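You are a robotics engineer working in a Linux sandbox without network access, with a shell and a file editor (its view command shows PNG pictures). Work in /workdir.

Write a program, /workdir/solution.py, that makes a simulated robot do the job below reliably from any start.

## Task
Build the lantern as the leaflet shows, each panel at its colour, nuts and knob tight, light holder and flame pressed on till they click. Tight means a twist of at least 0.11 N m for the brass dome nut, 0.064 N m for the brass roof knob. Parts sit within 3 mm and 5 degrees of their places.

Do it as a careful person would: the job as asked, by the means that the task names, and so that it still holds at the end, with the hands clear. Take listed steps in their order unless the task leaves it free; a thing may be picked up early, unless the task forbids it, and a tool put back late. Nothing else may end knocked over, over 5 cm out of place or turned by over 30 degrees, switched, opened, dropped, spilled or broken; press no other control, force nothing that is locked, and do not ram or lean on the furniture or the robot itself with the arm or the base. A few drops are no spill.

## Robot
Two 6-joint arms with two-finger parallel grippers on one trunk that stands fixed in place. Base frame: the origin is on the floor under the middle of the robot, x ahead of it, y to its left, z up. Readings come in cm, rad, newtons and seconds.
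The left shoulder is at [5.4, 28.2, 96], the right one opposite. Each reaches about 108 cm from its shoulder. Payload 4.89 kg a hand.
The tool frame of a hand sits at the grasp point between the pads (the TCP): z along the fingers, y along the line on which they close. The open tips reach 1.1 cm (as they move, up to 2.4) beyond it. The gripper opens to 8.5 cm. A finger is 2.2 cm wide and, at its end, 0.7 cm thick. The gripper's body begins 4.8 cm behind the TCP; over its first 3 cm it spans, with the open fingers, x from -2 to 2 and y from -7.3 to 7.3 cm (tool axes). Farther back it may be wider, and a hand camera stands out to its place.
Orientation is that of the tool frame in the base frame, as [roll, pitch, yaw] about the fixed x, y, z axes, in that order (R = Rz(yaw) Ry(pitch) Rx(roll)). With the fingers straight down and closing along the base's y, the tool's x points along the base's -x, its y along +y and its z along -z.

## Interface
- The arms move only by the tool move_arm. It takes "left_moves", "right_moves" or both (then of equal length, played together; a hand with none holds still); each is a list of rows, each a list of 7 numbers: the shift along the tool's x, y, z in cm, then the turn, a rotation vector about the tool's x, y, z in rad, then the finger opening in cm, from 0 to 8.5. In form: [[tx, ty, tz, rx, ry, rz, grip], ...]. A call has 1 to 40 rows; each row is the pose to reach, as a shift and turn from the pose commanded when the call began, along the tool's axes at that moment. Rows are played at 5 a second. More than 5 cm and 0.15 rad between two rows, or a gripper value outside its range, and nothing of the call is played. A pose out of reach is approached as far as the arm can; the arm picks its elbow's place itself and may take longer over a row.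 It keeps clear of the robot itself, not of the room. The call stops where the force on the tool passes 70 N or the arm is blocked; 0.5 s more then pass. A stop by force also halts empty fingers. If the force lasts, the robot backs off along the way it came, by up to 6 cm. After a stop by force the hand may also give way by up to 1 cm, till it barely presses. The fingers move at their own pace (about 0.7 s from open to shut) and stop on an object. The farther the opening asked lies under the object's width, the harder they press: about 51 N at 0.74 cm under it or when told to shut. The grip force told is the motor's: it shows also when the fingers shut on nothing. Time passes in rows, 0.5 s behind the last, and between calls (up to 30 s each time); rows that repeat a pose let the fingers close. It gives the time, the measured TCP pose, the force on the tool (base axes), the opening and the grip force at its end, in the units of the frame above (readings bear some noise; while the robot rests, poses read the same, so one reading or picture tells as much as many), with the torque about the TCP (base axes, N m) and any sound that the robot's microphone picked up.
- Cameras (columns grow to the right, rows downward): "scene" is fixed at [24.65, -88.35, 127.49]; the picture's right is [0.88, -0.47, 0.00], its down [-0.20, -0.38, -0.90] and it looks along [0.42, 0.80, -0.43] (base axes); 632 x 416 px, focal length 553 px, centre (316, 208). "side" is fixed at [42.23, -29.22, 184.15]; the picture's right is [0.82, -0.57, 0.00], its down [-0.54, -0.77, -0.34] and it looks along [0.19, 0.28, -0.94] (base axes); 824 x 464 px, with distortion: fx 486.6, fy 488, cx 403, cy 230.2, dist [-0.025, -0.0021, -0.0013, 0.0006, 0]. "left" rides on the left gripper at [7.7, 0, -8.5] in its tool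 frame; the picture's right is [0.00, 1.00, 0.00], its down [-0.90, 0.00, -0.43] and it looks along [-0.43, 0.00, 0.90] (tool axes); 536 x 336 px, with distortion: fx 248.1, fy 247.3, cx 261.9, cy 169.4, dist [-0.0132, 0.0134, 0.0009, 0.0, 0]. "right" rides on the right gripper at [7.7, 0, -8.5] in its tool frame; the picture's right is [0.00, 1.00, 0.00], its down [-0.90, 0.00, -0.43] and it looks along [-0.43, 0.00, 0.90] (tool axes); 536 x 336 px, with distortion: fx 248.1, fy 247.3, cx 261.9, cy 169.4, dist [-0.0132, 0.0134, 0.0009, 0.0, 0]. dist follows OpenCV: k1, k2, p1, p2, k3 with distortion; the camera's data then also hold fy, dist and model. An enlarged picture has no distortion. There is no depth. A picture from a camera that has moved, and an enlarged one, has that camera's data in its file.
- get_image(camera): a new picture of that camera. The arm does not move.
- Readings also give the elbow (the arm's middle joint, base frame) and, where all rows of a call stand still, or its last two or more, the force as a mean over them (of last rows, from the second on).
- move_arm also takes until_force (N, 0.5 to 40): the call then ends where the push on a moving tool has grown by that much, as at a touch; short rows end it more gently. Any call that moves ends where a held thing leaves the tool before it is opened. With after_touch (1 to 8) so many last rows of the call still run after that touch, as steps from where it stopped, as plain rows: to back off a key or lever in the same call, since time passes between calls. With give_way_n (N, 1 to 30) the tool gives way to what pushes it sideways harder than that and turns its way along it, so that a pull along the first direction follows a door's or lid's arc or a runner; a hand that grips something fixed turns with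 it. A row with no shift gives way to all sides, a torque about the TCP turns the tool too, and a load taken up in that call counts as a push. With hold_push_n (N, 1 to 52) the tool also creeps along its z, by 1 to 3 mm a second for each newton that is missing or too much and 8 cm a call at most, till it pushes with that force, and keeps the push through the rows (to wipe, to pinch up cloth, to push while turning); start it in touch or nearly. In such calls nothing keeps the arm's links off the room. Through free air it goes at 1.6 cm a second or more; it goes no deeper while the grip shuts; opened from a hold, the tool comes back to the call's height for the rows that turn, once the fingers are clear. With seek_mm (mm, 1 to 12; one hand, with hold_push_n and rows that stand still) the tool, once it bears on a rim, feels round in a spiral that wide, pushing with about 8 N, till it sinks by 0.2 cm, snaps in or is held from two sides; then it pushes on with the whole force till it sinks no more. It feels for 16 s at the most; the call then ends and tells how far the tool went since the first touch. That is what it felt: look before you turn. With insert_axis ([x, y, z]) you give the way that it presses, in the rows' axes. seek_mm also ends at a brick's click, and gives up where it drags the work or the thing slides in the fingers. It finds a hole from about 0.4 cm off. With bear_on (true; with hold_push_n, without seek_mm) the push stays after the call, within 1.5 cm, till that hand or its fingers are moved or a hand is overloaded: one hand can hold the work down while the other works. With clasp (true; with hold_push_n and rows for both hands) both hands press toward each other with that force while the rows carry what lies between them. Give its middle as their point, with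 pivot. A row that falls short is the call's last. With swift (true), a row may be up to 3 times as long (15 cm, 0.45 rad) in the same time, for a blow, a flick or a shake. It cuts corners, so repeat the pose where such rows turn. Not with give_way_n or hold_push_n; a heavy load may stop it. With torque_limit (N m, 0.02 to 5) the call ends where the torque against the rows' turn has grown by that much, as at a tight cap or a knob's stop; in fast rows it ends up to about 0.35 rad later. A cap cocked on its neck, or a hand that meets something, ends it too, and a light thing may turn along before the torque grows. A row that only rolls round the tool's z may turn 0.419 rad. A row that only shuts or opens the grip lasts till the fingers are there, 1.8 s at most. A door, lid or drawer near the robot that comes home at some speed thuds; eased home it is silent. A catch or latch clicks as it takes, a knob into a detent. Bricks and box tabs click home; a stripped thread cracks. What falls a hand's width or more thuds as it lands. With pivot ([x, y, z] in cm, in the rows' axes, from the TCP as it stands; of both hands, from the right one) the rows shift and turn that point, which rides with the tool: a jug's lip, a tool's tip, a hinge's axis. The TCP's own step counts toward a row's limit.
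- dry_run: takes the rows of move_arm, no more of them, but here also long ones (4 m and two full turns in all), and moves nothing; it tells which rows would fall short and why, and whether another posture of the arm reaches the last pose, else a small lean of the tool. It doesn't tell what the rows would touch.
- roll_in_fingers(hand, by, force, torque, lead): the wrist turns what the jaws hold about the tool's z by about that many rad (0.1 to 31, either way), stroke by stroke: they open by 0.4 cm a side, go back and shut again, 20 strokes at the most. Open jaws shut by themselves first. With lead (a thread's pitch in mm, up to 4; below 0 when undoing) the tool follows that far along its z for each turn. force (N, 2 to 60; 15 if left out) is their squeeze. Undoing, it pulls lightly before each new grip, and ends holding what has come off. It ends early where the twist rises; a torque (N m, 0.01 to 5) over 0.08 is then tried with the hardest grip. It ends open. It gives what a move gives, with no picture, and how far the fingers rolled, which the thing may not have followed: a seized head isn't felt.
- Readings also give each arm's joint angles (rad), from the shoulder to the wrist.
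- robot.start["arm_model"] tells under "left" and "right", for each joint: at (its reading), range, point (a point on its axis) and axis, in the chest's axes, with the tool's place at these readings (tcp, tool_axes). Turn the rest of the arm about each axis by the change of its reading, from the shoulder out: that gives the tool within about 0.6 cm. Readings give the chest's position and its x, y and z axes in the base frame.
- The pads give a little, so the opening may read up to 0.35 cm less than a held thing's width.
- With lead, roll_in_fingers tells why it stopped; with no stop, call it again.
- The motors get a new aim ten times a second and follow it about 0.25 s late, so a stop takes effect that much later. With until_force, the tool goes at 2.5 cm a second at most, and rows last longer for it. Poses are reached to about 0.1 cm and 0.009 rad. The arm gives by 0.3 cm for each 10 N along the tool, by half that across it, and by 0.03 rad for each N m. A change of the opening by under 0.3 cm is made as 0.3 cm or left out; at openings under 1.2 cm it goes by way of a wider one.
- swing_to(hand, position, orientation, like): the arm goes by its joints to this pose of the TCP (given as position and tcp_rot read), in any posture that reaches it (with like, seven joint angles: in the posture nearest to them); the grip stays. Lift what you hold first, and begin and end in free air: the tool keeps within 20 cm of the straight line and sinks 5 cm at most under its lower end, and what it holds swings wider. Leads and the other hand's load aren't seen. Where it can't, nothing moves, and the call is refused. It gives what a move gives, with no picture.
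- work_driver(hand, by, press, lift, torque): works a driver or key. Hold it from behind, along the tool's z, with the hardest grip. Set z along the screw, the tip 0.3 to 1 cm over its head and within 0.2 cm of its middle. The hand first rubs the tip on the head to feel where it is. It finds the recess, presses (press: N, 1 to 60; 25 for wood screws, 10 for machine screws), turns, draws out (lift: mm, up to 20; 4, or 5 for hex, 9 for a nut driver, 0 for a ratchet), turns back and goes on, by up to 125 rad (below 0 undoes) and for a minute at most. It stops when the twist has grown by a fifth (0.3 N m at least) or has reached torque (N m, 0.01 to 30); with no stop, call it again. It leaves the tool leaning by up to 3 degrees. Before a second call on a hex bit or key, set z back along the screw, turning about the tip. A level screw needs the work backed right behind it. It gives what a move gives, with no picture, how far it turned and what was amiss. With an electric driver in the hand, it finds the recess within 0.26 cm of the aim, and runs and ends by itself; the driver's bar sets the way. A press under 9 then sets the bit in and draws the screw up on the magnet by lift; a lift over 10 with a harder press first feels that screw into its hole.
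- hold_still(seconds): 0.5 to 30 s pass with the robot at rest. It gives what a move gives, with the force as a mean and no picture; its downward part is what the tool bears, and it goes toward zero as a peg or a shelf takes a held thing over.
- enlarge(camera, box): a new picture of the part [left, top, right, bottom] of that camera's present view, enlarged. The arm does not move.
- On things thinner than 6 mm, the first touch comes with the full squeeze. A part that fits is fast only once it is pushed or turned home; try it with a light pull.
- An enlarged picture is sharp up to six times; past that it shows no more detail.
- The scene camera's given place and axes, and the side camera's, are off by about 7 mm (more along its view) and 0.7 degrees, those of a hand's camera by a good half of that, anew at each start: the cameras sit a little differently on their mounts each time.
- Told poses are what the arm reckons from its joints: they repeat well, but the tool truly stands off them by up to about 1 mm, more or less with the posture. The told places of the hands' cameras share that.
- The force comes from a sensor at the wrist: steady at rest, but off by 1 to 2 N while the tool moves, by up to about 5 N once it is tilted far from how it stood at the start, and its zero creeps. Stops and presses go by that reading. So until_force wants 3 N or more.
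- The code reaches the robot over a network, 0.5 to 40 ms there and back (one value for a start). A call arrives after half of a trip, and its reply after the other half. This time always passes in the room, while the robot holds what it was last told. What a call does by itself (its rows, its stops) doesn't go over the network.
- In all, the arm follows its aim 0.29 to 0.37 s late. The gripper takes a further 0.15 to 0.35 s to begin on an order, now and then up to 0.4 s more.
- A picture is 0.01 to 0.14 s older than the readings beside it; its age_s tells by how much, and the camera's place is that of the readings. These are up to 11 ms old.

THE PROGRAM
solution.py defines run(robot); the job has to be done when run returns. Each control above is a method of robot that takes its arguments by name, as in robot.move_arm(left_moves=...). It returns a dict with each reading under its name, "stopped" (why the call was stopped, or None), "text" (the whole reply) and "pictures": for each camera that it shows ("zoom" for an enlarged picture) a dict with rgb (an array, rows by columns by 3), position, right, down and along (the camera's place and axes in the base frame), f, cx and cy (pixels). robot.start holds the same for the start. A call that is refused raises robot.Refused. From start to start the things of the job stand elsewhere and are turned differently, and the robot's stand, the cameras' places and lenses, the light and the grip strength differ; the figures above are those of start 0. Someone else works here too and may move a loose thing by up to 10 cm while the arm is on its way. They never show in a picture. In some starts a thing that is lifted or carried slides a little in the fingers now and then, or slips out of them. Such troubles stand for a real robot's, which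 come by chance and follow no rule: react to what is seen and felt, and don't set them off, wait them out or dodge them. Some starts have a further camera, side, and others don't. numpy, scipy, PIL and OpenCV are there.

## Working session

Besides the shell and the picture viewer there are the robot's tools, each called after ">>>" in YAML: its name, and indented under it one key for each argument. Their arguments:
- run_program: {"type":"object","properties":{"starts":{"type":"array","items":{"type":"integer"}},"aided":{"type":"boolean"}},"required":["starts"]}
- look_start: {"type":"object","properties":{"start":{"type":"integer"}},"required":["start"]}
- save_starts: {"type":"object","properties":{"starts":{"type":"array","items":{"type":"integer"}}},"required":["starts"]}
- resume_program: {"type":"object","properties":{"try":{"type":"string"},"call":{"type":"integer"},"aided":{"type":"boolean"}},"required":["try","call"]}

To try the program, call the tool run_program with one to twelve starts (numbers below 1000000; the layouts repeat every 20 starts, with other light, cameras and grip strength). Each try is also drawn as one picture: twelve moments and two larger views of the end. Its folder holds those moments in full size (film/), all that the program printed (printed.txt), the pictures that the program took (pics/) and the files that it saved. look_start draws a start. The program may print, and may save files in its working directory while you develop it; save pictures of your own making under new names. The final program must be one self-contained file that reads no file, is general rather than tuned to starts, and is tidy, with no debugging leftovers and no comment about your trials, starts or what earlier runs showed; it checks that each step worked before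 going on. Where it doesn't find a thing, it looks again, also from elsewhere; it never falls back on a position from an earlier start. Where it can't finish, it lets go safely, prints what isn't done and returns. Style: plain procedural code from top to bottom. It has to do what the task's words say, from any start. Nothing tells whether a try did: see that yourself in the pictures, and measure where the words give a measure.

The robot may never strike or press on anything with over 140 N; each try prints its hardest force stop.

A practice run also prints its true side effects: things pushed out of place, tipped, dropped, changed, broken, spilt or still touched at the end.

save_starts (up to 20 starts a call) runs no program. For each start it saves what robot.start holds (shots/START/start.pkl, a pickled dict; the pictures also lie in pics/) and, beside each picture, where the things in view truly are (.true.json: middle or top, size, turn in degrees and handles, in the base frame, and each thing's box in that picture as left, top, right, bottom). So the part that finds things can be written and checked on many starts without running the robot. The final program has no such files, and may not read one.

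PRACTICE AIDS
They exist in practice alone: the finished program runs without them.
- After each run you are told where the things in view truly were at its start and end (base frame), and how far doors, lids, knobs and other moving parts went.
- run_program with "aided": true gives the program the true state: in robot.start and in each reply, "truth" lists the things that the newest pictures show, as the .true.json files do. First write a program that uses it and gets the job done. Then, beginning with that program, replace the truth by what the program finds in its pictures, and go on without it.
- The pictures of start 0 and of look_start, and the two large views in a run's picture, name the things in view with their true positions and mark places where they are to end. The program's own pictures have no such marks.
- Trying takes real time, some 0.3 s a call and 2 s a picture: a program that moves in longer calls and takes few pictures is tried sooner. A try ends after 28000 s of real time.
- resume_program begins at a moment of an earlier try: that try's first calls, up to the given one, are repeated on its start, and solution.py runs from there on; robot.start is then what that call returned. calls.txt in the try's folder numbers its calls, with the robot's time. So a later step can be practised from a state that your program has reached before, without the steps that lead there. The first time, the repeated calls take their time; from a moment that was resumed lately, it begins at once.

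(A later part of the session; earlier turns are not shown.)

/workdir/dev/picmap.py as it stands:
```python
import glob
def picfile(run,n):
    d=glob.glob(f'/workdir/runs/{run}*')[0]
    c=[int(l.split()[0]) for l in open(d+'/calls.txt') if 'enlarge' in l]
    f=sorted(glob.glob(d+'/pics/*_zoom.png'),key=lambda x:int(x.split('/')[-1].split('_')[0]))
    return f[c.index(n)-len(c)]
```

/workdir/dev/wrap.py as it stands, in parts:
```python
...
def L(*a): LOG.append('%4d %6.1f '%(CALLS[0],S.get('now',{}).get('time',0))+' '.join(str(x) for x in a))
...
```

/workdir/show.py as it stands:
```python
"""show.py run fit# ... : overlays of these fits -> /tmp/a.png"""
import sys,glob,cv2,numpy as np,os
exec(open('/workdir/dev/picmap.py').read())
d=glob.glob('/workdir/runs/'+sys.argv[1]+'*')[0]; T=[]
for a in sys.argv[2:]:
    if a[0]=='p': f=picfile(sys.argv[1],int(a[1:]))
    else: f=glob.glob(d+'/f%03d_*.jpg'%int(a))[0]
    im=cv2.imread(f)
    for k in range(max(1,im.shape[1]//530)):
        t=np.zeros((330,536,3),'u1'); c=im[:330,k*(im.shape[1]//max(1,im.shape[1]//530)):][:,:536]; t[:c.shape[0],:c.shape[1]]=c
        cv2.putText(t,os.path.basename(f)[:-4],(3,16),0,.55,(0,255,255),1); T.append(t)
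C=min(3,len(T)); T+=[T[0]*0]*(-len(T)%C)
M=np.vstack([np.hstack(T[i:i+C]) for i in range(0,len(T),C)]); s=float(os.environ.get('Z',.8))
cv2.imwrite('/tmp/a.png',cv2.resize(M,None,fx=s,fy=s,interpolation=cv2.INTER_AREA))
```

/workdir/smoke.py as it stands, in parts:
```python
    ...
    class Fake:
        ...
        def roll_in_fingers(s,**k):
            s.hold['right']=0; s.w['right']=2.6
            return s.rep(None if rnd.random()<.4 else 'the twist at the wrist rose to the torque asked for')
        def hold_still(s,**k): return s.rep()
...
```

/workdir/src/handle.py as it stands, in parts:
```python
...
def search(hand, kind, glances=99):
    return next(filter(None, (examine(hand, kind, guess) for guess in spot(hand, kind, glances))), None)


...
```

```bash
cd /workdir && python3 lg.py 015_start2 380 416 '.' | cut -c1-170 | head -50; awk '$1>=392 && $1<=408' runs/015_start2/res.txt | sed 's/  */ /g' | cut -c1-150
```

```text
 381 648.2 -> free_place [64.34 -1.07 85.97] yaw 180.0 tilt 180.0
 383 651.4 check_hold left
 384 651.4 fit #107 post n1 sh 0.75 [0.0, -0.01, 0.0, -0.0, -0.0, -0.0]
 384 651.4 -> check_hold [0.15 -0.06 11.37] yaw 89.4 tilt 179.8
 385 654.5 move l {u3.0} [64.44 -1.19 85.43] F [0.8 0.4 0.] w 2.2 | s13 TOUCH
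 387 657.3 -> set_down [64.29 -1.29 74.06] yaw 90.2 tilt 0.4
 393 668.2 meas #108 post n2 sh 0.87 [64.3 -1.19 74.04] yaw 179.4 tilt 0.3 TRUE [64.3, -1.2] z74.0 y-1.0 t0 ag 0.65
 393 668.2 take right post
 396 671.5 meas #109 post n1 sh 0.93 [64.29 -1.2 73.96] yaw 89.3 tilt 0.1 TRUE [64.3, -1.2] z74.0 y-1.0 t0
 396 671.5 meas #110 post n4 sh 0.85 [64.29 -1.2 73.98] yaw 89.4 tilt 0.2 TRUE [64.3, -1.2] z74.0 y-1.0 t0
 397 674.6 move r {u3.0} [64.32 -1.17 85.29] F [0.2 0.7 0.3] w 3.82 | 
 399 677.6 hover
 399 677.6 check_hold right
 400 677.6 fit #111 post n1 sh 0.76 [-0.02, 0.02, -0.01, -0.0, -0.0, 0.01]
 400 677.6 -> check_hold [0.06 0.05 11.29] yaw 90.4 tilt 179.8
 402 681.4 seems_unmoved
 403 681.4 meas #112 base n1 sh 0.79 [76.08 -16.18 74.07] yaw 1.3 tilt 0.0 TRUE [76.1, -16.2] z74.0 y-89.0 t0
 403 681.4 -> seems_unmoved 1.0
 403 681.4 check_hold right
 404 681.4 fit #113 post n1 sh 0.07 [0.01, 0.0, 0.0, 0.0, -0.0, -0.0]
 404 681.4 fit #114 post n1 sh 0.13 [0.14, -0.0, 0.25, 0.0, 0.04, -0.0]
 404 681.4 fit #115 post n1 sh 0.20 [-0.11, -0.0, -0.34, 0.0, 0.09, -0.0]
 404 681.4 fit #116 post n1 sh 0.13 [0.14, -0.0, 0.25, 0.0, 0.04, -0.0]
 404 681.4 fit #117 post n1 sh 0.13 [0.14, -0.0, 0.25, 0.0, 0.04, -0.0]
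 404 681.4 fit #118 post n1 sh 0.13 [0.14, -0.0, 0.25, 0.0, 0.04, -0.0]
 404 681.4 fit #119 post n1 sh 0.14 [0.14, -0.0, 0.24, 0.0, 0.04, -0.0]
 404 681.4 !! check_hold the post does not sit in the fingers as it should
 404 681.4 !! hover the post does not sit in the fingers as it should
 404 681.4 !! put_post the post does not sit in the fingers as it should
 404 681.4 back_off
 406 684.3 find_lantern
 411 693.4 meas #120 base n2 sh 0.84 [76.03 -16.13 74.17] yaw 1.5 tilt 0.0 TRUE [76.1, -16.2] z74.0 y-89.0 t0
 411 693.4 -> find_lantern 0.06
 411 693.4 put_post
 411 693.4 is_there post
 411 693.4 -> is_there 0.0
 416 701.0 meas #121 rod n2 sh 0.00 [71.17 -21.26 89.78] yaw 1.5 tilt 0.0 
 416 701.0 !! put_post the rod on the lantern is not to be seen
 416 701.0 back_off
 392 r n13 move [0. 0. 0.] err mm [ 0.53 0.84 -0.6 ] rot mrad [-4. -3. -4.] F [0.1 0. 0. ] w 8.53 0N 
 394 r n2 move [-0.04 0.08 0. ] err mm [ 0.36 0.13 -0.6 ] rot mrad [-2. -4. 1.] F [ 0.1 0.5 -0.5] w 3.82 0N 
 395 r n3 move [ 0. 0. -4.16] err mm [ 0.66 -0.07 -1.1 ] rot mrad [-4. -4. 1.] F [-0.4 1.1 0.7] w 3.82 0N 
 397 r n12 move [ 0. 0. -3.9] err mm [ 0.56 0.13 -0.52] rot mrad [-2. -4. 1.] F [0.2 0.7 0.3] w 3.82 0N {'until_force': 3.0}
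 398 r n3 move [0. 0. 0.] err mm [ 0.56 0.13 -0.62] rot mrad [-4. -4. 1.] F [0.2 0.6 0.4] w 2.20 39N 
 399 r n2 move [0. 0. 3.] err mm [ 0.76 0.23 -1.02] rot mrad [-4. -2. 1.] F [-0.1 0.5 -0.9] w 2.20 38N 
 401 r n5 move [ 0. 0. 13.95] err mm [-0.24 0.43 -0.46] rot mrad [-4. -2. -1.] F [ 0.1 0.5 -0.6] w 2.20 39N 
 402 r n7 move [ 6.89 -20.14 0.12] err mm [ 0.2 0.11 -0.8 ] rot mrad [-1. 3. -4.] F [ 0.3 0.9 -0.2] w 2.20 37N 
 405 l n3 move [0. 0. 0.] err mm [ 0.2 -0.1 0. ] rot mrad [-4. 0. -7.] F [ 0.3 0.1 -0.6] w 4.64 0N 
 406 l n2 move [ 0.02 -0.1 0.19] err mm [ 1. 0.4 -0.2] rot mrad [-4. 0. -7.] F [ 0.1 0.2 -1. ] w 4.64 0N 
 407 r n11 move [ 4.9 5.21 -0.12] err mm [-0.26 0.32 -0.76] rot mrad [-3. 1. -2.] F [ 0.4 0.6 -0.7] w 2.20 39N 
```

```bash
cd /workdir && Z=0.75 python3 show.py 015_start2 111 113 112 p409 p410 p413
```

```text
Traceback (most recent call last):
  File "/workdir/show.py", line 6, in <module>
    if a[0]=='p': f=picfile(sys.argv[1],int(a[1:]))
                    ~~~~~~~^^^^^^^^^^^^^^^^^^^^^^^^
  File "<string>", line 6, in picfile
ValueError: 409 is not in list
```

View /tmp/a.png

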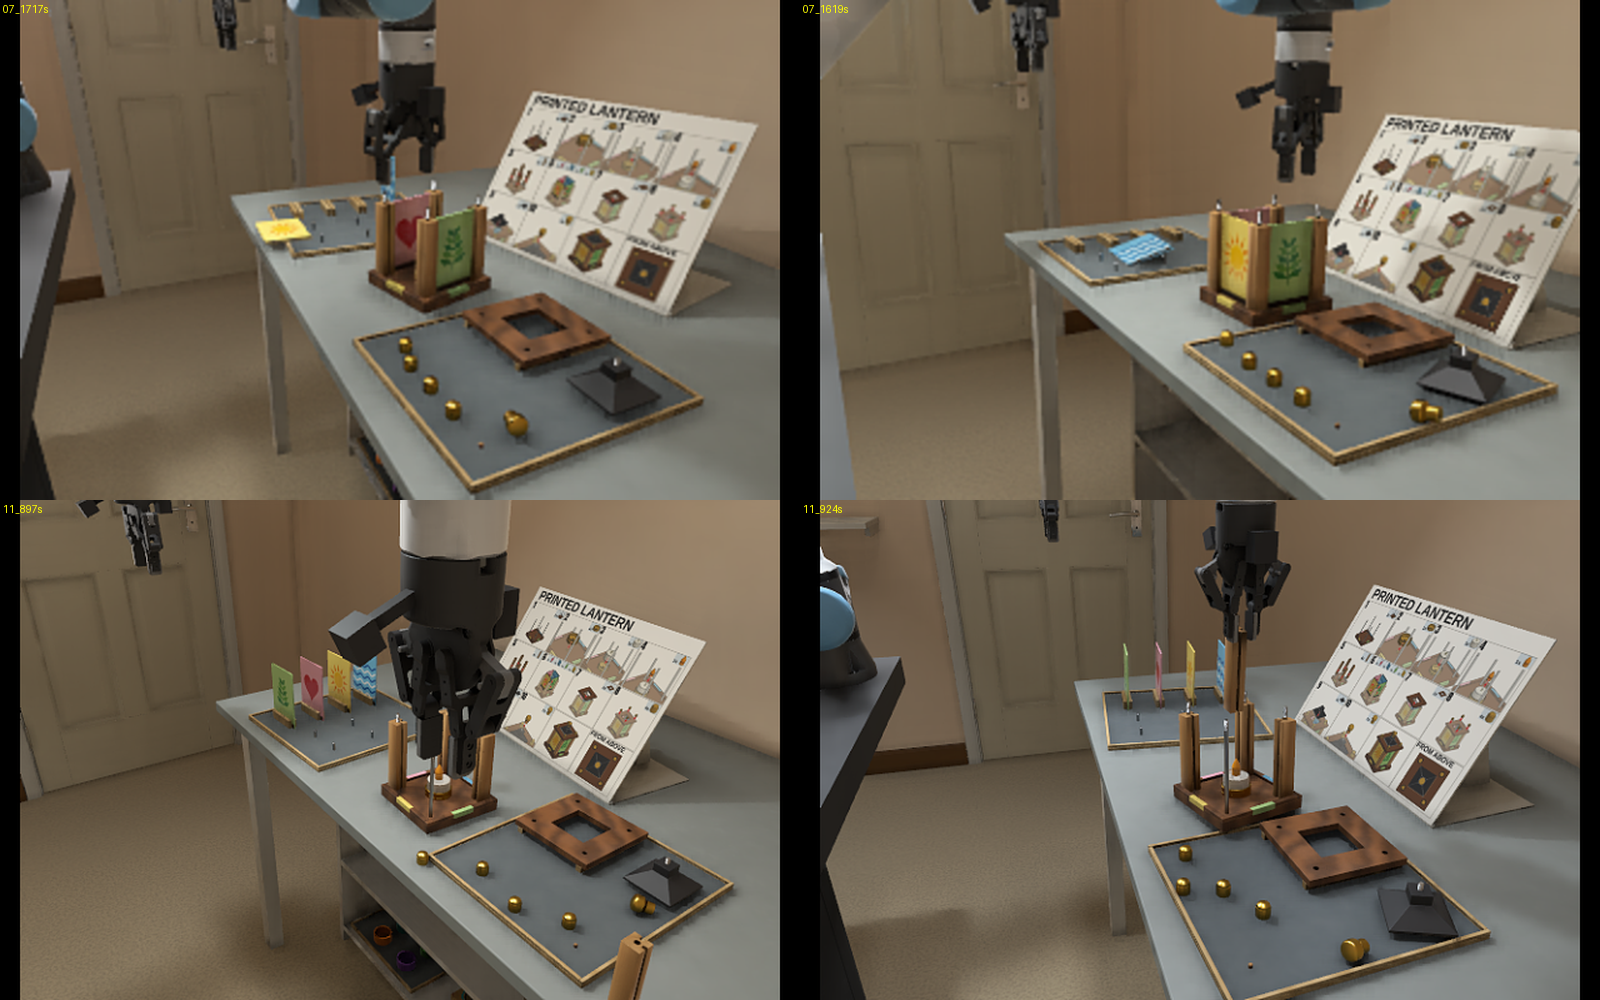

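```bash
cd /workdir && cat dev/picmap.py; Z=0.75 python3 show.py 015_start2 111 113 112 120 121 && echo ok
```

```text
import glob
def picfile(run,n):
    d=glob.glob(f'/workdir/runs/{run}*')[0]
    c=[int(l.split()[0]) for l in open(d+'/calls.txt') if 'enlarge' in l]
    f=sorted(glob.glob(d+'/pics/*_zoom.png'),key=lambda x:int(x.split('/')[-1].split('_')[0]))
    return f[c.index(n)-len(c)]
ok
```

View /tmp/a.png

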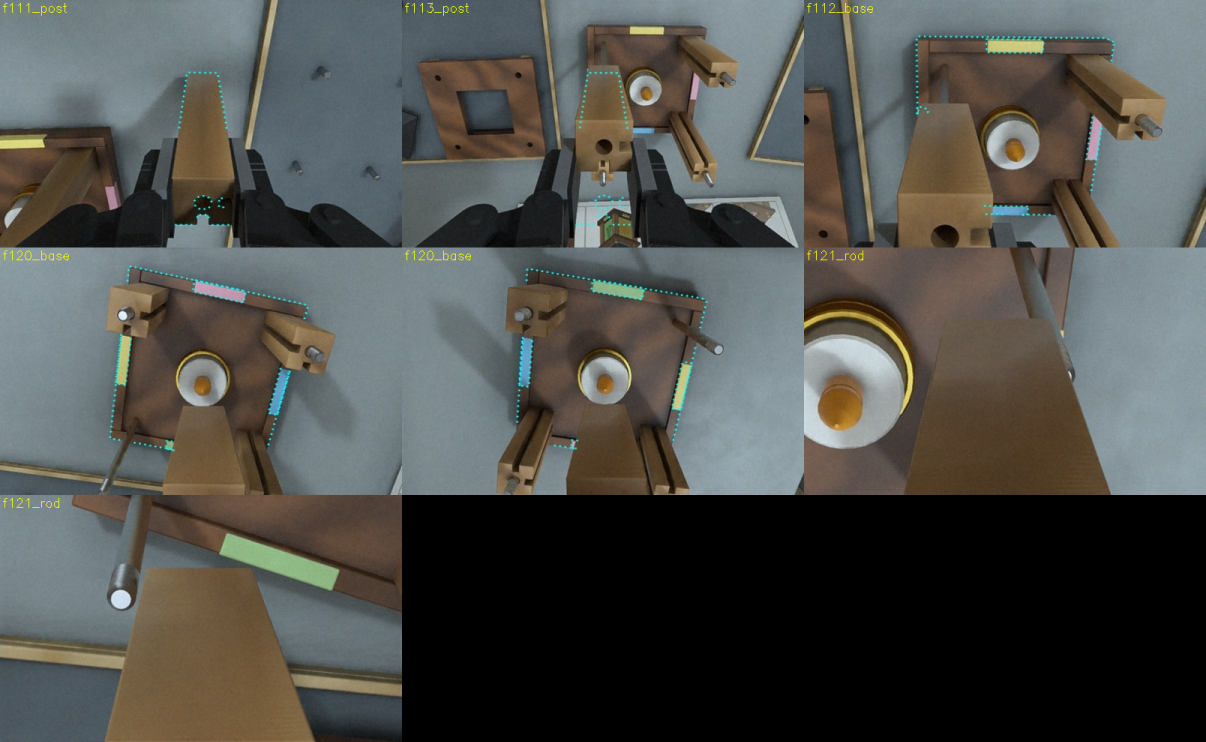

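```bash
cd /workdir && python3 - <<'E'
import glob,re
for d in sorted(glob.glob('runs/01[1-5]*')):
    try: L=open(d+'/log.txt').read().split('\n')
    except: continue
    takes=sum(1 for l in L if re.search(r' take (left|right) \w+$',l)); ev=[]
    prev=None; kind=None
    for i,l in enumerate(L):
        m=re.search(r' take (left|right) (\w+)$',l)
        if m: prev=None; kind=m[2]; t0=float(l.split()[1])
        if re.search('close_on|hand_over',l): prev=None
        m=re.search(r'fit #(\d+) (\w+) n1 sh ([\d.]+) (\[.*\])',l)
        if m and i+1<len(L) and '-> check_hold' in L[i+1]:
            # look at the whole group
            j=i; grp=[]
            while 'fit #' in L[j]: 
                mm=re.search(r'fit #(\d+) (\w+) n1 sh ([\d.]+) (\[.*\])',L[j]); grp.append((float(mm[3]),eval(mm[4]),mm[1])); j-=1
            grp[-1]=(grp[-1][0]+.15,)+grp[-1][1:]
            s,x,n=max(grp)
            if max(abs(v) for v in x[:3])>0.22 or abs(x[4])>.05: ev.append('%s#%s sh%.2f %s'%(m[2],n,s,[x[0],x[2],x[4]]))
        if 'left the tool' in l and 'w 0.0' in l: ev.append('DROP '+str(kind))
        if '!! check_hold' in l and (not ev or 'BAD' not in ev[-1]): ev.append('BAD '+str(kind))
    print(d[5:],takes,'; '.join(ev))
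E
```

```text
011_start0 3 DROP post; DROP post
011_start3 4 
011_start5 6 
012_start5 5 
013_start0 7 DROP post
013_start1 1 holder#10 sh0.87 [-0.25, 0.19, 0.02]
013_start11 7 DROP flame
013_start19 4 flame#31 sh0.61 [-0.18, -0.05, 0.08]
013_start2 13 DROP post; DROP post
013_start6 2 
014_start0 0 
014_start1 0 
014_start11 0 
014_start13 0 
014_start19 0 
014_start2 0 
014_start3 0 
014_start4 0 
014_start5 0 
014_start6 0 
015_start0 26 flame#38 sh0.78 [-0.11, -0.0, 0.09]; DROP roof
015_start1 12 flame#47 sh0.83 [-0.09, -0.01, 0.1]
015_start11 22 DROP flame; DROP blue; roof#350 sh0.69 [0.03, 0.64, 0.02]; knob#370 sh0.92 [0.12, -0.06, -0.1]
015_start13 24 
015_start19 11 flame#40 sh0.80 [-0.2, 0.1, 0.08]; DROP post; DROP post
015_start2 10 BAD post
015_start3 26 DROP yellow; DROP frame; DROP frame; DROP knob; DROP knob
015_start6 22 holder#11 sh0.87 [-0.23, 0.19, 0.02]
```

```bash
cd /workdir && python3 lg.py 015_start0 873 920 'roof|!!|TOUCH|move' | cut -c1-160 | head -24; awk '$1>=912 && $1<=919' runs/015_start0/res.txt | sed 's/  */ /g' | cut -c1-150; for r in 011_start0 013_start0 013_start2; do echo == $r; grep -n -B3 "left the tool" runs/$r/log.txt | grep -v " fit " | sed 's/  */ /g' | cut -c1-130; done
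```

```text
 879 2028.0 detect roof 0.80(81,-49) 0.54(114,-26) 0.48(63,-29) 0.46(111,-38) 0.45(85,-35)
 883 2036.1 meas #245 roof n2 sh 0.72 [81. -48.36 74.53] yaw -1.6 tilt 0.6 TRUE [81.0, -48.3] z74.6 y-92.0 t0 ag 0.74
 883 2036.1 take right roof
 886 2039.4 meas #246 roof n1 sh 0.81 [81. -48.35 74.6] yaw -1.5 tilt 0.1 TRUE [81.0, -48.3] z74.6 y-92.0 t0
 886 2039.4 meas #247 roof n4 sh 0.77 [81. -48.36 74.59] yaw -1.6 tilt 0.3 TRUE [81.0, -48.3] z74.6 y-92.0 t0
 887 2041.7 move r {u3.0} [80.98 -48.33 79.81] F [0.5 -0.7 0.9] w 3.77 | 
 889 2044.5 move r {} [80.98 -48.36 82.88] F [0.7 -0.8 -0.2] w 0.0 | s2 (right hand): the held thing left the tool; the commanded pose is now the measured one
 889 2044.5 !! take the roof slipped out of the fingers
 889 2044.5 !! put_roof the roof slipped out of the fingers
 898 2059.6 put_roof
 898 2059.6 is_there roof
 903 2066.9 meas #249 roof n2 sh 0.00 [74.28 -12.25 88.01] yaw -3.7 tilt 0.0 TRUE [81.5, -47.7] z74.6 y-91.0 t0
 912 2080.4 meas #251 roof n2 sh 0.40 [81.08 -48.65 76.75] yaw -2.1 tilt 6.6 TRUE [81.5, -47.7] z74.6 y-91.0 t0 ag 0.76
 912 2080.4 take right roof
 915 2083.7 meas #252 roof n1 sh 0.53 [80.84 -48.26 76.73] yaw -1.3 tilt 0.0 TRUE [81.5, -47.7] z74.6 y-91.0 t0
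 915 2083.7 meas #253 roof n4 sh 0.29 [80.84 -48.26 76.72] yaw -1.2 tilt 0.1 TRUE [81.5, -47.7] z74.6 y-91.0 t0
 917 2087.3 move r {u3.0} [80.85 -48.28 81.98] F [0.3 -0.7 0.5] w 3.8 | 
 918 2089.2 !! take the fingers did not close on the roof
 918 2089.2 !! put_roof the fingers did not close on the roof
 913 r n2 move [ 0.02 -0.02 0. ] err mm [-0.34 0.56 -0.1 ] rot mrad [-2. 1. 2.] F [ 0.5 -0.4 -0.1] w 3.80 0N 
 914 r n4 move [ 0. 0. -9.52] err mm [-0.04 0.26 -0.52] rot mrad [-2. 1. 2.] F [ 0.4 -0.7 0.7] w 3.80 0N 
 916 r n2 move [-0.17 0.1 0. ] err mm [ 0.14 0.11 -0.52] rot mrad [-2. 1. 2.] F [ 0.5 -0.9 0.2] w 3.80 0N 
 917 r n9 move [ 0. 0. -2.81] err mm [0.04 0.01 0.09] rot mrad [-2. 1. 2.] F [ 0.3 -0.7 0.5] w 3.80 0N {'until_force': 3.0}
 918 r n3 move [0. 0. 0.] err mm [0.04 0.01 0.09] rot mrad [-2. 1. 2.] F [ 0.1 -0.7 0.6] w 0.00 38N 
 919 r n3 move [0. 0. 0.] err mm [0.04 0.01 0.09] rot mrad [-2. 1. 2.] F [ 0.2 -0.5 0.4] w 1.20 0N 
== 011_start0
44- 75 131.3 check_hold right
46- 76 131.3 -> check_hold [ 0.1 -0.01 11.45] yaw 180.0 tilt 179.6
47: 78 136.1 move r {} [ 79.52 -7.62 102.45] F [-0.2 -0.5 0.1] w 0.0 | heard: thud stopped in row 13 (right hand): the held thing 
--
70- 106 184.4 -> check_hold [ 0.04 -0.02 11.34] yaw -0.2 tilt 180.0
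71- 106 184.4 free_place left post
72- 109 188.7 -> free_place [62.32 -5.25 85.94] yaw 180.0 tilt 180.0
73: 110 189.6 move l {} [ 62.31 -5.26 102.2 ] F [ 0.3 -0.2 0.1] w 0.0 | heard: thud stopped in row 2 (left hand): the held thing l
== 013_start0
206- 234 405.9 meas #96 post n1 sh 0.79 [64.58 19.17 74.71] yaw 4.2 tilt 0.1 TRUE [64.6, 19.3] z74.6 y-84.0 t0
207- 234 405.9 meas #97 post n4 sh 0.82 [64.58 19.17 74.73] yaw 4.6 tilt 0.2 TRUE [64.6, 19.3] z74.6 y-84.0 t0
208- 236 410.0 move l {'until_force': 3.0} [64.61 19.18 86.12] F [ 0.2 -0.7 1.2] w 3.8 | 
209: 238 413.0 move l {} [64.58 19.2 89.08] F [ 0.4 -0.1 0.2] w 0.0 | stopped in row 2 (left hand): the held thing left the tool; 
== 013_start2
127- 171 290.4 meas #54 post n1 sh 0.98 [64.45 15.2 74.68] yaw -5.4 tilt 0.2 TRUE [64.5, 15.2] z74.6 y-96.0 t0
128- 171 290.4 meas #55 post n4 sh 0.95 [64.45 15.2 74.69] yaw -5.5 tilt 0.3 TRUE [64.5, 15.2] z74.6 y-96.0 t0
129- 172 293.3 move r {'until_force': 3.0} [64.47 15.19 86.1 ] F [0.1 0.6 0.1] w 3.82 | 
130: 174 296.4 move r {} [64.46 15.14 89.11] F [-0.3 0.5 -0.7] w 0.0 | stopped in row 2 (right hand): the held thing left the tool
--
139- 191 327.2 meas #58 post n1 sh 0.98 [64.47 15.14 74.7 ] yaw -4.5 tilt 0.2 TRUE [64.5, 15.1] z74.6 y-95.0 t0
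140- 191 327.2 meas #59 post n4 sh 0.95 [64.49 15.14 74.69] yaw -4.5 tilt 0.3 TRUE [64.5, 15.1] z74.6 y-95.0 t0
141- 192 330.4 move r {'until_force': 3.0} [64.45 15.15 86.04] F [0.2 0.9 0.2] w 3.82 | 
142: 194 333.3 move r {} [64.42 15.15 89.03] F [ 0.3 1. -0.4] w 0.0 | stopped in row 2 (right hand): the held thing left the tool;
```

```bash
cd /workdir && f(){ echo "== $1 $2"; python3 lg.py 015_start$1 $2 $3 "$4" | cut -c1-175 | tail -${5:-8}; }; f 0 540 547 'meas|!!' 4; f 3 618 629 'move|!!|press' 9; f 6 1012 1027 'meas|roll|!!|move' 8; f 11 1218 1223 'meas|!!' 5; f 11 1325 1340 'meas|!!|->' 8;  f 11 1560 1582 'meas|roll|!!|move' 8
```

```text
== 0 540
 547 900.4 meas #134 post n2 sh 0.55 [79.58 -7.55 75.74] yaw -92.3 tilt 0.1 TRUE [79.5, -7.5] z75.8 y177.0 t0
 547 900.4 meas #135 post n2 sh 0.31 [79.07 -17.48 75.73] yaw 178.0 tilt 0.0 TRUE [79.0, -17.4] z75.8 y87.0 t0
 547 900.4 !! put_panel the post on the lantern is not to be seen
== 3 618
 618 935.7 move r {u5.0} [71.94 -27.2 87.46] F [1.4 -1.6 -0.7] w 0.29 | s14 TOUCH
 619 937.3 press
 628 950.3 move r {u5.0} [71.74 -26.61 89.5] F [-0.4 1.2 0.3] w 0.0 | 
 629 951.3 -> press -0.58
 629 951.3 !! put_panel the green panel does not sit at its place
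== 6 1012
1020 2213.2 -> seems_unmoved 1.0
1023 2215.4 move r {u4.0} [79.56 -12.58 97.18] F [-0.6 0.4 -0.8] w 2.28 | 
1024 2217.7 move r {u3.0} [79.55 -12.59 96.54] F [-0.8 0.8 0.9] w 2.28 | s9 TOUCH
1025 2280.0 roll r {'hand': 'right', 'by': 31, 'force': 15, 'torque': 0.1, 'lead': 0.8} [79.54 -12.67 96.69] F [-0.2 0.2 -0.4] w 3.45 | fingers rolled: 18.151 strokes: 7
1026 2342.2 roll r {'hand': 'right', 'by': 31, 'force': 15, 'torque': 0.1, 'lead': 0.8} [79.57 -12.71 96.92] F [-0.9 0.3 -0.4] w 3.24 | fingers rolled: 15.708 strokes: 6
1027 2380.3 roll r {'hand': 'right', 'by': 31, 'force': 15, 'torque': 0.1, 'lead': 0.8} [79.56 -12.77 97.41] F [-1. 0. 0.1] w 0.0 | fingers rolled: 5.358 strokes: 3 stopped: t
1027 2380.3 !! screw_on the knob does not go tight
1027 2380.3 !! put_knob the knob does not go tight
== 11 1218
1223 1982.9 meas #260 rod n2 sh 0.31 [76.75 -3.5 89.95] yaw 1.7 tilt 0.0 
1223 1982.9 meas #261 rod n2 sh 0.57 [76.93 -13.53 89.84] yaw 1.7 tilt 0.0 
1223 1982.9 meas #262 rod n2 sh 0.65 [66.69 -3.79 89.78] yaw 1.7 tilt 0.0 
1223 1982.9 meas #263 rod n2 sh 0.75 [67.01 -13.84 89.79] yaw 1.7 tilt 0.0 
1223 1982.9 !! put_frame the rod on the lantern is not to be seen
== 11 1325
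1330 2294.0 -> check_hold [0. -0.01 2.72] yaw -180.0 tilt 179.8
1334 2299.1 meas #312 frame n1 sh 0.29 [72.04 -8.66 87.92] yaw 1.3 tilt 0.1 TRUE [72.0, -8.6] z87.8 y-90.0 t0
1334 2299.1 -> seems_unmoved 0.0
1340 2309.3 meas #313 frame n2 sh 0.45 [71.99 -8.58 87.79] yaw 0.1 tilt 0.0 TRUE [72.0, -8.6] z87.8 y-90.0 t0
1340 2309.3 -> find_lantern 0.36
1340 2309.3 !! hover the lantern has been moved
1340 2309.3 !! screw_on the lantern has been moved
1340 2309.3 !! put_nut the lantern has been moved
== 11 1560
1568 3129.3 -> seems_unmoved 0.0
1573 3138.5 meas #384 frame n2 sh 0.40 [71.84 -8.18 87.8] yaw -1.1 tilt 0.0 TRUE [71.8, -8.6] z87.8 y-91.0 t0
1577 3144.4 move r {u4.0} [71.73 -8.53 97.08] F [-0.1 1.1 -0.4] w 2.27 | 
1580 3148.9 move r {u3.0} [71.78 -8.57 96.47] F [-0.5 0.1 0.9] w 2.27 | s9 TOUCH
1581 3213.5 roll r {'hand': 'right', 'by': 31, 'force': 15, 'torque': 0.1, 'lead': 0.8} [71.77 -8.6 96.59] F [-0.1 1.1 0.1] w 3.38 | fingers rolled: 18.5 strokes: 7
1582 3277.8 roll r {'hand': 'right', 'by': 31, 'force': 15, 'torque': 0.1, 'lead': 0.8} [71.82 -8.57 97.57] F [-0.2 0.8 -0.1] w 0.0 | fingers rolled: 12.741 strokes: 5 stopped
1582 3277.8 !! screw_on the knob does not go tight
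1582 3277.8 !! put_knob the knob does not go tight
```

```bash
cd /workdir && f(){ echo "== $1 $2"; python3 lg.py 015_start$1 $2 $3 "$4" | cut -c1-150 | tail -${5:-8}; }; f 13 150 207 'meas|!!|move|take|set_down' 22; f 13 700 754 'meas|hover|check_hold \[|!!' 9;  f 13 754 800 'meas|hover|check_hold \[|!!|TOUCH' 12; f 13 960 1110 'meas.*(rod|frame)|hover \[|check_hold \[|!!' 20
```

```text
== 13 150
 184 279.5 meas #47 nut n2 sh 0.36 [57.48 -38.83 75.66] yaw 41.0 tilt 84.2 TRUE [58.0, -38.1] z74.6 y-91.0 t0 ag 0.76
 184 279.5 meas #48 knob n2 sh 0.10 [58.18 -37.9 73.02] yaw -4.7 tilt 0.5 ag 0.49
 184 279.5 meas #49 knob n2 sh 0.20 [56.95 -39.41 74.36] yaw 49.0 tilt 78.2 ag 0.33
 188 286.2 meas #50 nut n2 sh 0.48 [58.06 -33.12 74.9] yaw 0.8 tilt 0.2 TRUE [58.1, -33.1] z74.6 y-91.0 t0 ag 0.81
 188 286.2 meas #51 nut n2 sh 0.34 [57.69 -32.43 75.16] yaw -51.2 tilt 82.1 TRUE [58.1, -33.1] z74.6 y-91.0 t0 ag 0.76
 188 286.2 meas #52 knob n2 sh 0.09 [58.02 -33.14 73.09] yaw -1.0 tilt 0.2 ag 0.51
 188 286.2 meas #53 knob n2 sh 0.21 [56.96 -34.4 74.46] yaw 18.1 tilt 79.1 ag 0.35
 192 293.0 meas #54 nut n2 sh 0.45 [58.14 -28.1 74.78] yaw 1.1 tilt 0.7 TRUE [58.2, -28.1] z74.6 y-91.0 t0 ag 0.82
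 192 293.0 meas #55 nut n2 sh 0.37 [57.63 -28.86 75.67] yaw -13.1 tilt 89.7 TRUE [58.2, -28.1] z74.6 y-91.0 t0 ag 0.75
 192 293.0 meas #56 knob n2 sh 0.09 [57.88 -28.44 74.06] yaw 0.4 tilt 0.5 ag 0.44
 192 293.0 meas #57 knob n2 sh 0.19 [57.01 -29.37 74.29] yaw 65.6 tilt 76.8 ag 0.35
 198 302.9 meas #58 flame n2 sh 0.28 [57.59 -50.06 74.08] yaw -0.4 tilt 0.4 ag 0.60
 198 302.9 meas #59 flame n2 sh 0.80 [58.15 -49.86 74.89] yaw 94.0 tilt 91.3 ag 0.76
 198 302.9 meas #60 nut n2 sh 0.22 [57.32 -50.05 74.21] yaw -1.4 tilt 0.2 TRUE [58.0, -38.1] z74.6 y-91.0 t0 ag 0.45
 198 302.9 meas #61 nut n2 sh 0.22 [56.66 -50.77 74.81] yaw 60.9 tilt 76.7 TRUE [58.0, -38.1] z74.6 y-91.0 t0 ag 0.46
 198 302.9 meas #62 knob n2 sh 0.08 [56.61 -49.79 74.21] yaw -2.0 tilt 3.1 ag 0.00
 198 302.9 take right flame
 201 306.6 meas #63 flame n1 sh 0.69 [58.05 -49.87 74.82] yaw 94.4 tilt 91.2 
 201 306.6 meas #64 flame n4 sh 0.70 [58.13 -49.85 74.77] yaw 94.3 tilt 91.2 
 205 312.7 move r {u3.0} [56.61 -50.32 77.05] F [0.1 -1.1 0.1] w 2.65 | s12 TOUCH
 207 315.5 !! take the fingers did not close on the flame
 207 315.5 !! put_flame the fingers did not close on the flame
== 13 700
 705 1122.7 meas #178 yellow n2 sh 0.68 [60.43 6.31 91.02] yaw 179.6 tilt 1.6 TRUE [60.2, 6.5] z90.9 y-90.0 t0
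 710 1132.4 hover
 711 1132.4 -> check_hold [0.08 0. 11.59] yaw 90.1 tilt 179.9
 714 1135.1 meas #180 base n1 sh 0.86 [71.85 -7.56 74.09] yaw -7.2 tilt 0.2 TRUE [71.9, -7.6] z74.0 y-97.0 t0
 715 1135.1 -> check_hold [0.08 0.02 11.59] yaw 89.7 tilt 179.8
 717 1137.2 -> hover [66.92 -6.87 99.85] yaw -98.2 tilt 179.8
 754 1180.5 !! enter the yellow does not go in
 754 1180.5 !! put_panel the yellow does not go in
== 13 754
 762 1195.3 meas #182 base n2 sh 0.77 [71.85 -7.57 74.15] yaw -6.9 tilt 0.1 TRUE [71.9, -7.6] z74.0 y-97.0 t0
 769 1202.8 meas #183 post n2 sh 0.62 [66.22 -11.84 75.94] yaw 83.2 tilt 0.0 TRUE [66.2, -11.9] z75.8 y-7.0 t0
 769 1202.8 meas #184 post n2 sh 0.55 [67.51 -1.95 75.91] yaw -8.0 tilt 0.3 TRUE [67.6, -2.0] z75.8 y-99.0 t0
 769 1202.8 hover
 770 1202.8 -> check_hold [0.07 0.02 11.59] yaw 89.6 tilt 179.9
 773 1205.6 meas #192 base n1 sh 0.86 [71.85 -7.55 74.08] yaw -7.2 tilt 0.2 TRUE [71.9, -7.6] z74.0 y-97.0 t0
 774 1205.6 -> check_hold [0.07 0.02 11.59] yaw 89.5 tilt 179.8
 776 1207.8 -> hover [66.88 -6.85 99.92] yaw -98.2 tilt 179.8
 782 1214.7 move r {u3.0} [67.05 -6.89 99.43] F [-0.5 -1.1 1.5] w 0.28 | s6 TOUCH
 789 1222.9 move r {u3.0} [66.99 -6.8 99.43] F [-0.3 -1.5 0.5] w 0.28 | s8 TOUCH
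 792 1226.8 move r {u3.0} [67.12 -6.86 99.45] F [-0.5 -1. 0.5] w 0.28 | s7 TOUCH
 798 1241.2 move r {u5.0} [66.93 -6.95 87.55] F [-0.3 -1.2 0.9] w 0.28 | s15 TOUCH
== 13 960
 962 1468.7 meas #224 rod n2 sh 0.68 [77.5 -3.3 89.68] yaw -7.3 tilt 0.0 
 962 1468.7 meas #225 rod n2 sh 0.75 [76.23 -13.19 89.83] yaw -7.3 tilt 0.0 
 962 1468.7 meas #226 rod n2 sh 0.43 [67.48 -1.91 89.71] yaw -7.3 tilt 0.0 
 962 1468.7 meas #227 rod n2 sh 0.80 [66.26 -11.96 89.8] yaw -7.4 tilt 0.0 
 968 1481.2 meas #228 frame n2 sh 0.88 [76.65 -28.35 75.91] yaw -0.9 tilt 0.2 TRUE [76.7, -28.3] z75.6 y-91.0 t0 ag 0.62
 971 1484.3 meas #229 frame n1 sh 0.91 [76.55 -28.34 75.77] yaw -0.8 tilt 0.2 TRUE [76.7, -28.3] z75.6 y-91.0 t0
 971 1484.3 meas #230 frame n4 sh 0.76 [76.55 -28.34 75.78] yaw -0.8 tilt 0.5 TRUE [76.7, -28.3] z75.6 y-91.0 t0
 978 1492.4 -> check_hold [-0.07 5.08 2.09] yaw -179.9 tilt 178.9
 982 1497.3 -> check_hold [-0.1 5.06 2.13] yaw -179.7 tilt 179.0
 984 1499.6 -> hover [71.18 -12.61 92.26] yaw 173.0 tilt 179.0
1072 1600.6 !! enter the frame does not go in
1072 1600.6 !! put_frame the frame does not go in
1091 1623.7 meas #246 rod n2 sh 0.70 [77.47 -3.23 89.81] yaw -7.2 tilt 0.0 
1091 1623.7 meas #247 rod n2 sh 1.00 [76.25 -13.18 89.8] yaw -7.1 tilt 0.0 
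1091 1623.7 meas #248 rod n2 sh 1.00 [67.49 -1.92 89.8] yaw -7.1 tilt 0.0 
1091 1623.7 meas #249 rod n2 sh 0.72 [66.24 -11.95 89.81] yaw -7.1 tilt 0.0 
1092 1623.7 -> check_hold [-0.13 5.05 2.15] yaw -179.5 tilt 178.6
1095 1627.8 -> check_hold [-0.12 5.06 2.14] yaw -179.6 tilt 178.8
1097 1630.1 -> hover [71.19 -12.6 92.31] yaw 173.3 tilt 178.8
1108 1648.8 meas #264 frame n2 sh 0.47 [71.9 -7.51 87.87] yaw -6.8 tilt 0.0 TRUE [71.9, -7.5] z87.8 y-97.0 t0
```

```bash
cd /workdir && for s in 6 11 13 3 0; do echo == $s; grep -E " roll r " runs/015_start$s/log.txt | sed "s/  */ /g; s/{'hand': 'right', 'by': 31, 'force': 15, 'torque'//; s/'lead': 0.8}//; s/fingers rolled//; s/the twist at the wrist rose to the torque asked for/TORQUE/" | cut -c1-210 | tail -7; done; python3 lg.py 015_start6 1055 1082 'meas.*(knob|roof)|move|take|->' | cut -c1-140 | tail -12
```

```text
== 6
 907 1956.2 roll r : 0.16,  [74.64 -7.62 92.09] F [-0.8 -0.3 -0.8] w 2.71 | : 18.5 strokes: 7
 908 2017.0 roll r : 0.16,  [74.59 -7.61 91.84] F [-0.9 0.8 -0.8] w 2.65 | : 15.708 strokes: 6
 909 2049.9 roll r : 0.16,  [74.6 -7.63 91.79] F [-0.8 0.4 -0.6] w 2.65 | : 3.176 strokes: 4 stopped: TORQUE
1025 2280.0 roll r : 0.1,  [ 79.54 -12.67 96.69] F [-0.2 0.2 -0.4] w 3.45 | : 18.151 strokes: 7
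1026 2342.2 roll r : 0.1,  [ 79.57 -12.71 96.92] F [-0.9 0.3 -0.4] w 3.24 | : 15.708 strokes: 6
1027 2380.3 roll r : 0.1,  [ 79.56 -12.77 97.41] F [-1. 0. 0.1] w 0.0 | : 5.358 strokes: 3 stopped: the grip shut on nothing
1076 2518.5 roll r : 0.1,  [ 79.55 -12.63 96.1 ] F [-0.7 0.2 -0.5] w 3.45 | : 0.017 strokes: 2 stopped: TORQUE
== 11
1406 2690.3 roll r : 0.16,  [ 76.83 -13.83 91.76] F [-0.5 0.3 0.1] w 2.63 | : 15.708 strokes: 6
1407 2725.5 roll r : 0.16,  [ 76.87 -13.78 91.76] F [-0.5 0.6 0.1] w 2.66 | : 3.944 strokes: 4 stopped: TORQUE
1442 2840.6 roll r : 0.16,  [66.96 -3.65 91.93] F [-0.2 0.9 0.1] w 2.77 | : 18.5 strokes: 7
1443 2903.1 roll r : 0.16,  [66.93 -3.64 91.7 ] F [-0.2 1.1 -0.3] w 2.77 | : 15.708 strokes: 6
1444 2937.8 roll r : 0.16,  [66.92 -3.62 91.65] F [-0.6 0.9 0. ] w 2.74 | : 3.595 strokes: 4 stopped: TORQUE
1581 3213.5 roll r : 0.1,  [71.77 -8.6 96.59] F [-0.1 1.1 0.1] w 3.38 | : 18.5 strokes: 7
1582 3277.8 roll r : 0.1,  [71.82 -8.57 97.57] F [-0.2 0.8 -0.1] w 0.0 | : 12.741 strokes: 5 stopped: the grip shut on nothing
== 13
1225 2275.9 roll r : 0.16,  [ 76.03 -13.26 91.92] F [-1. -0.7 0.7] w 2.71 | : 4.119 strokes: 4 stopped: TORQUE
1277 2416.7 roll r : 0.16,  [67.4 -2. 91.98] F [-1. 0. -0.1] w 2.71 | : 18.5 strokes: 7
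1278 2477.2 roll r : 0.16,  [67.49 -1.95 91.84] F [-1.3 -0.1 0.1] w 2.6 | : 15.708 strokes: 6
1279 2510.7 roll r : 0.16,  [67.36 -1.98 91.81] F [-0.5 -0.5 -0.3] w 2.65 | : 3.56 strokes: 4 stopped: TORQUE
1376 2713.2 roll r : 0.1,  [71.73 -7.55 96.14] F [-0.7 -0.6 0.4] w 3.45 | : 18.5 strokes: 7
1377 2773.3 roll r : 0.1,  [71.74 -7.6 96.05] F [-1.2 -0.5 0.3] w 3.45 | : 15.708 strokes: 6
1378 2806.3 roll r : 0.1,  [71.79 -7.54 96.07] F [-0.4 -0.3 0.2] w 3.4 | : 3.176 strokes: 4 stopped: TORQUE
== 3
1794 3156.3 roll r : 0.16,  [ 76.78 -25.84 91.6 ] F [ 3.6 -2.2 -0.4] w 2.77 | : 3.997 strokes: 4 stopped: TORQUE
1830 3267.2 roll r : 0.16,  [ 64.62 -18.59 92.22] F [ 3. -1.8 -0.7] w 2.74 | : 18.151 strokes: 7
1831 3328.2 roll r : 0.16,  [ 64.62 -18.52 91.99] F [ 3.6 -1.8 -0.7] w 2.59 | : 15.708 strokes: 6
1832 3372.6 roll r : 0.16,  [ 64.69 -18.53 91.82] F [ 3.1 -1.9 -0.8] w 2.63 | : 6.301 strokes: 5 stopped: TORQUE
2001 3694.0 roll r : 0.1,  [ 70.67 -22.32 96.25] F [ 2.9 -1.5 -0.9] w 3.46 | : 18.326 strokes: 7
2002 3755.8 roll r : 0.1,  [ 70.77 -22.35 96.52] F [ 3. -1.8 -0.5] w 3.46 | : 15.708 strokes: 6
2003 3790.3 roll r : 0.1,  [ 70.79 -22.27 96.48] F [ 3.3 -1.6 -0.5] w 3.2 | : 3.543 strokes: 4 stopped: TORQUE
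== 0
 741 1499.3 roll r : 0.16,  [ 68.97 -16.82 91.98] F [ 0.2 -0.9 -0.2] w 2.73 | : 3.543 strokes: 4 stopped: TORQUE
 803 1657.2 roll r : 0.16,  [ 78.92 -17.53 91.92] F [ 0.4 -0.9 -0.3] w 2.73 | : 18.151 strokes: 7
 804 1718.8 roll r : 0.16,  [ 78.93 -17.54 91.6 ] F [ 0.3 -0.8 0.2] w 2.6 | : 15.708 strokes: 6
 805 1753.7 roll r : 0.16,  [ 78.97 -17.52 91.51] F [ 0.6 -0.9 0. ] w 2.65 | : 3.979 strokes: 4 stopped: TORQUE
 864 1911.5 roll r : 0.16,  [69.65 -6.88 91.96] F [ 0.3 -0.5 0. ] w 2.6 | : 18.5 strokes: 7
 865 1973.5 roll r : 0.16,  [69.66 -6.87 91.68] F [ 0.3 -0.7 0.1] w 2.6 | : 15.708 strokes: 6
 866 2007.2 roll r : 0.16,  [69.65 -6.85 91.64] F [ 0.3 -0.8 0.2] w 2.6 | : 3.526 strokes: 4 stopped: TORQUE
1063 2486.4 -> find_lantern 0.15
1068 2493.6 meas #295 roof n2 sh 0.90 [79.57 -12.63 88.28] yaw -0.3 tilt 0.0 TRUE [79.5, -12.6] z88.1 y-90.0 t0
1073 2500.8 meas #296 knob n2 sh 0.86 [79.56 -12.63 92.33] yaw 0.0 tilt 0.1 
1073 2500.8 -> is_there 1.0
1075 2506.8 move r {u4.0} [79.54 -12.64 96.03] F [-0.7 0.6 -0.1] w 3.45 | 
1082 2528.3 meas #297 knob n2 sh 0.87 [79.53 -12.6 92.3] yaw 0.0 tilt 0.1 
1082 2528.3 -> is_there 1.0
```

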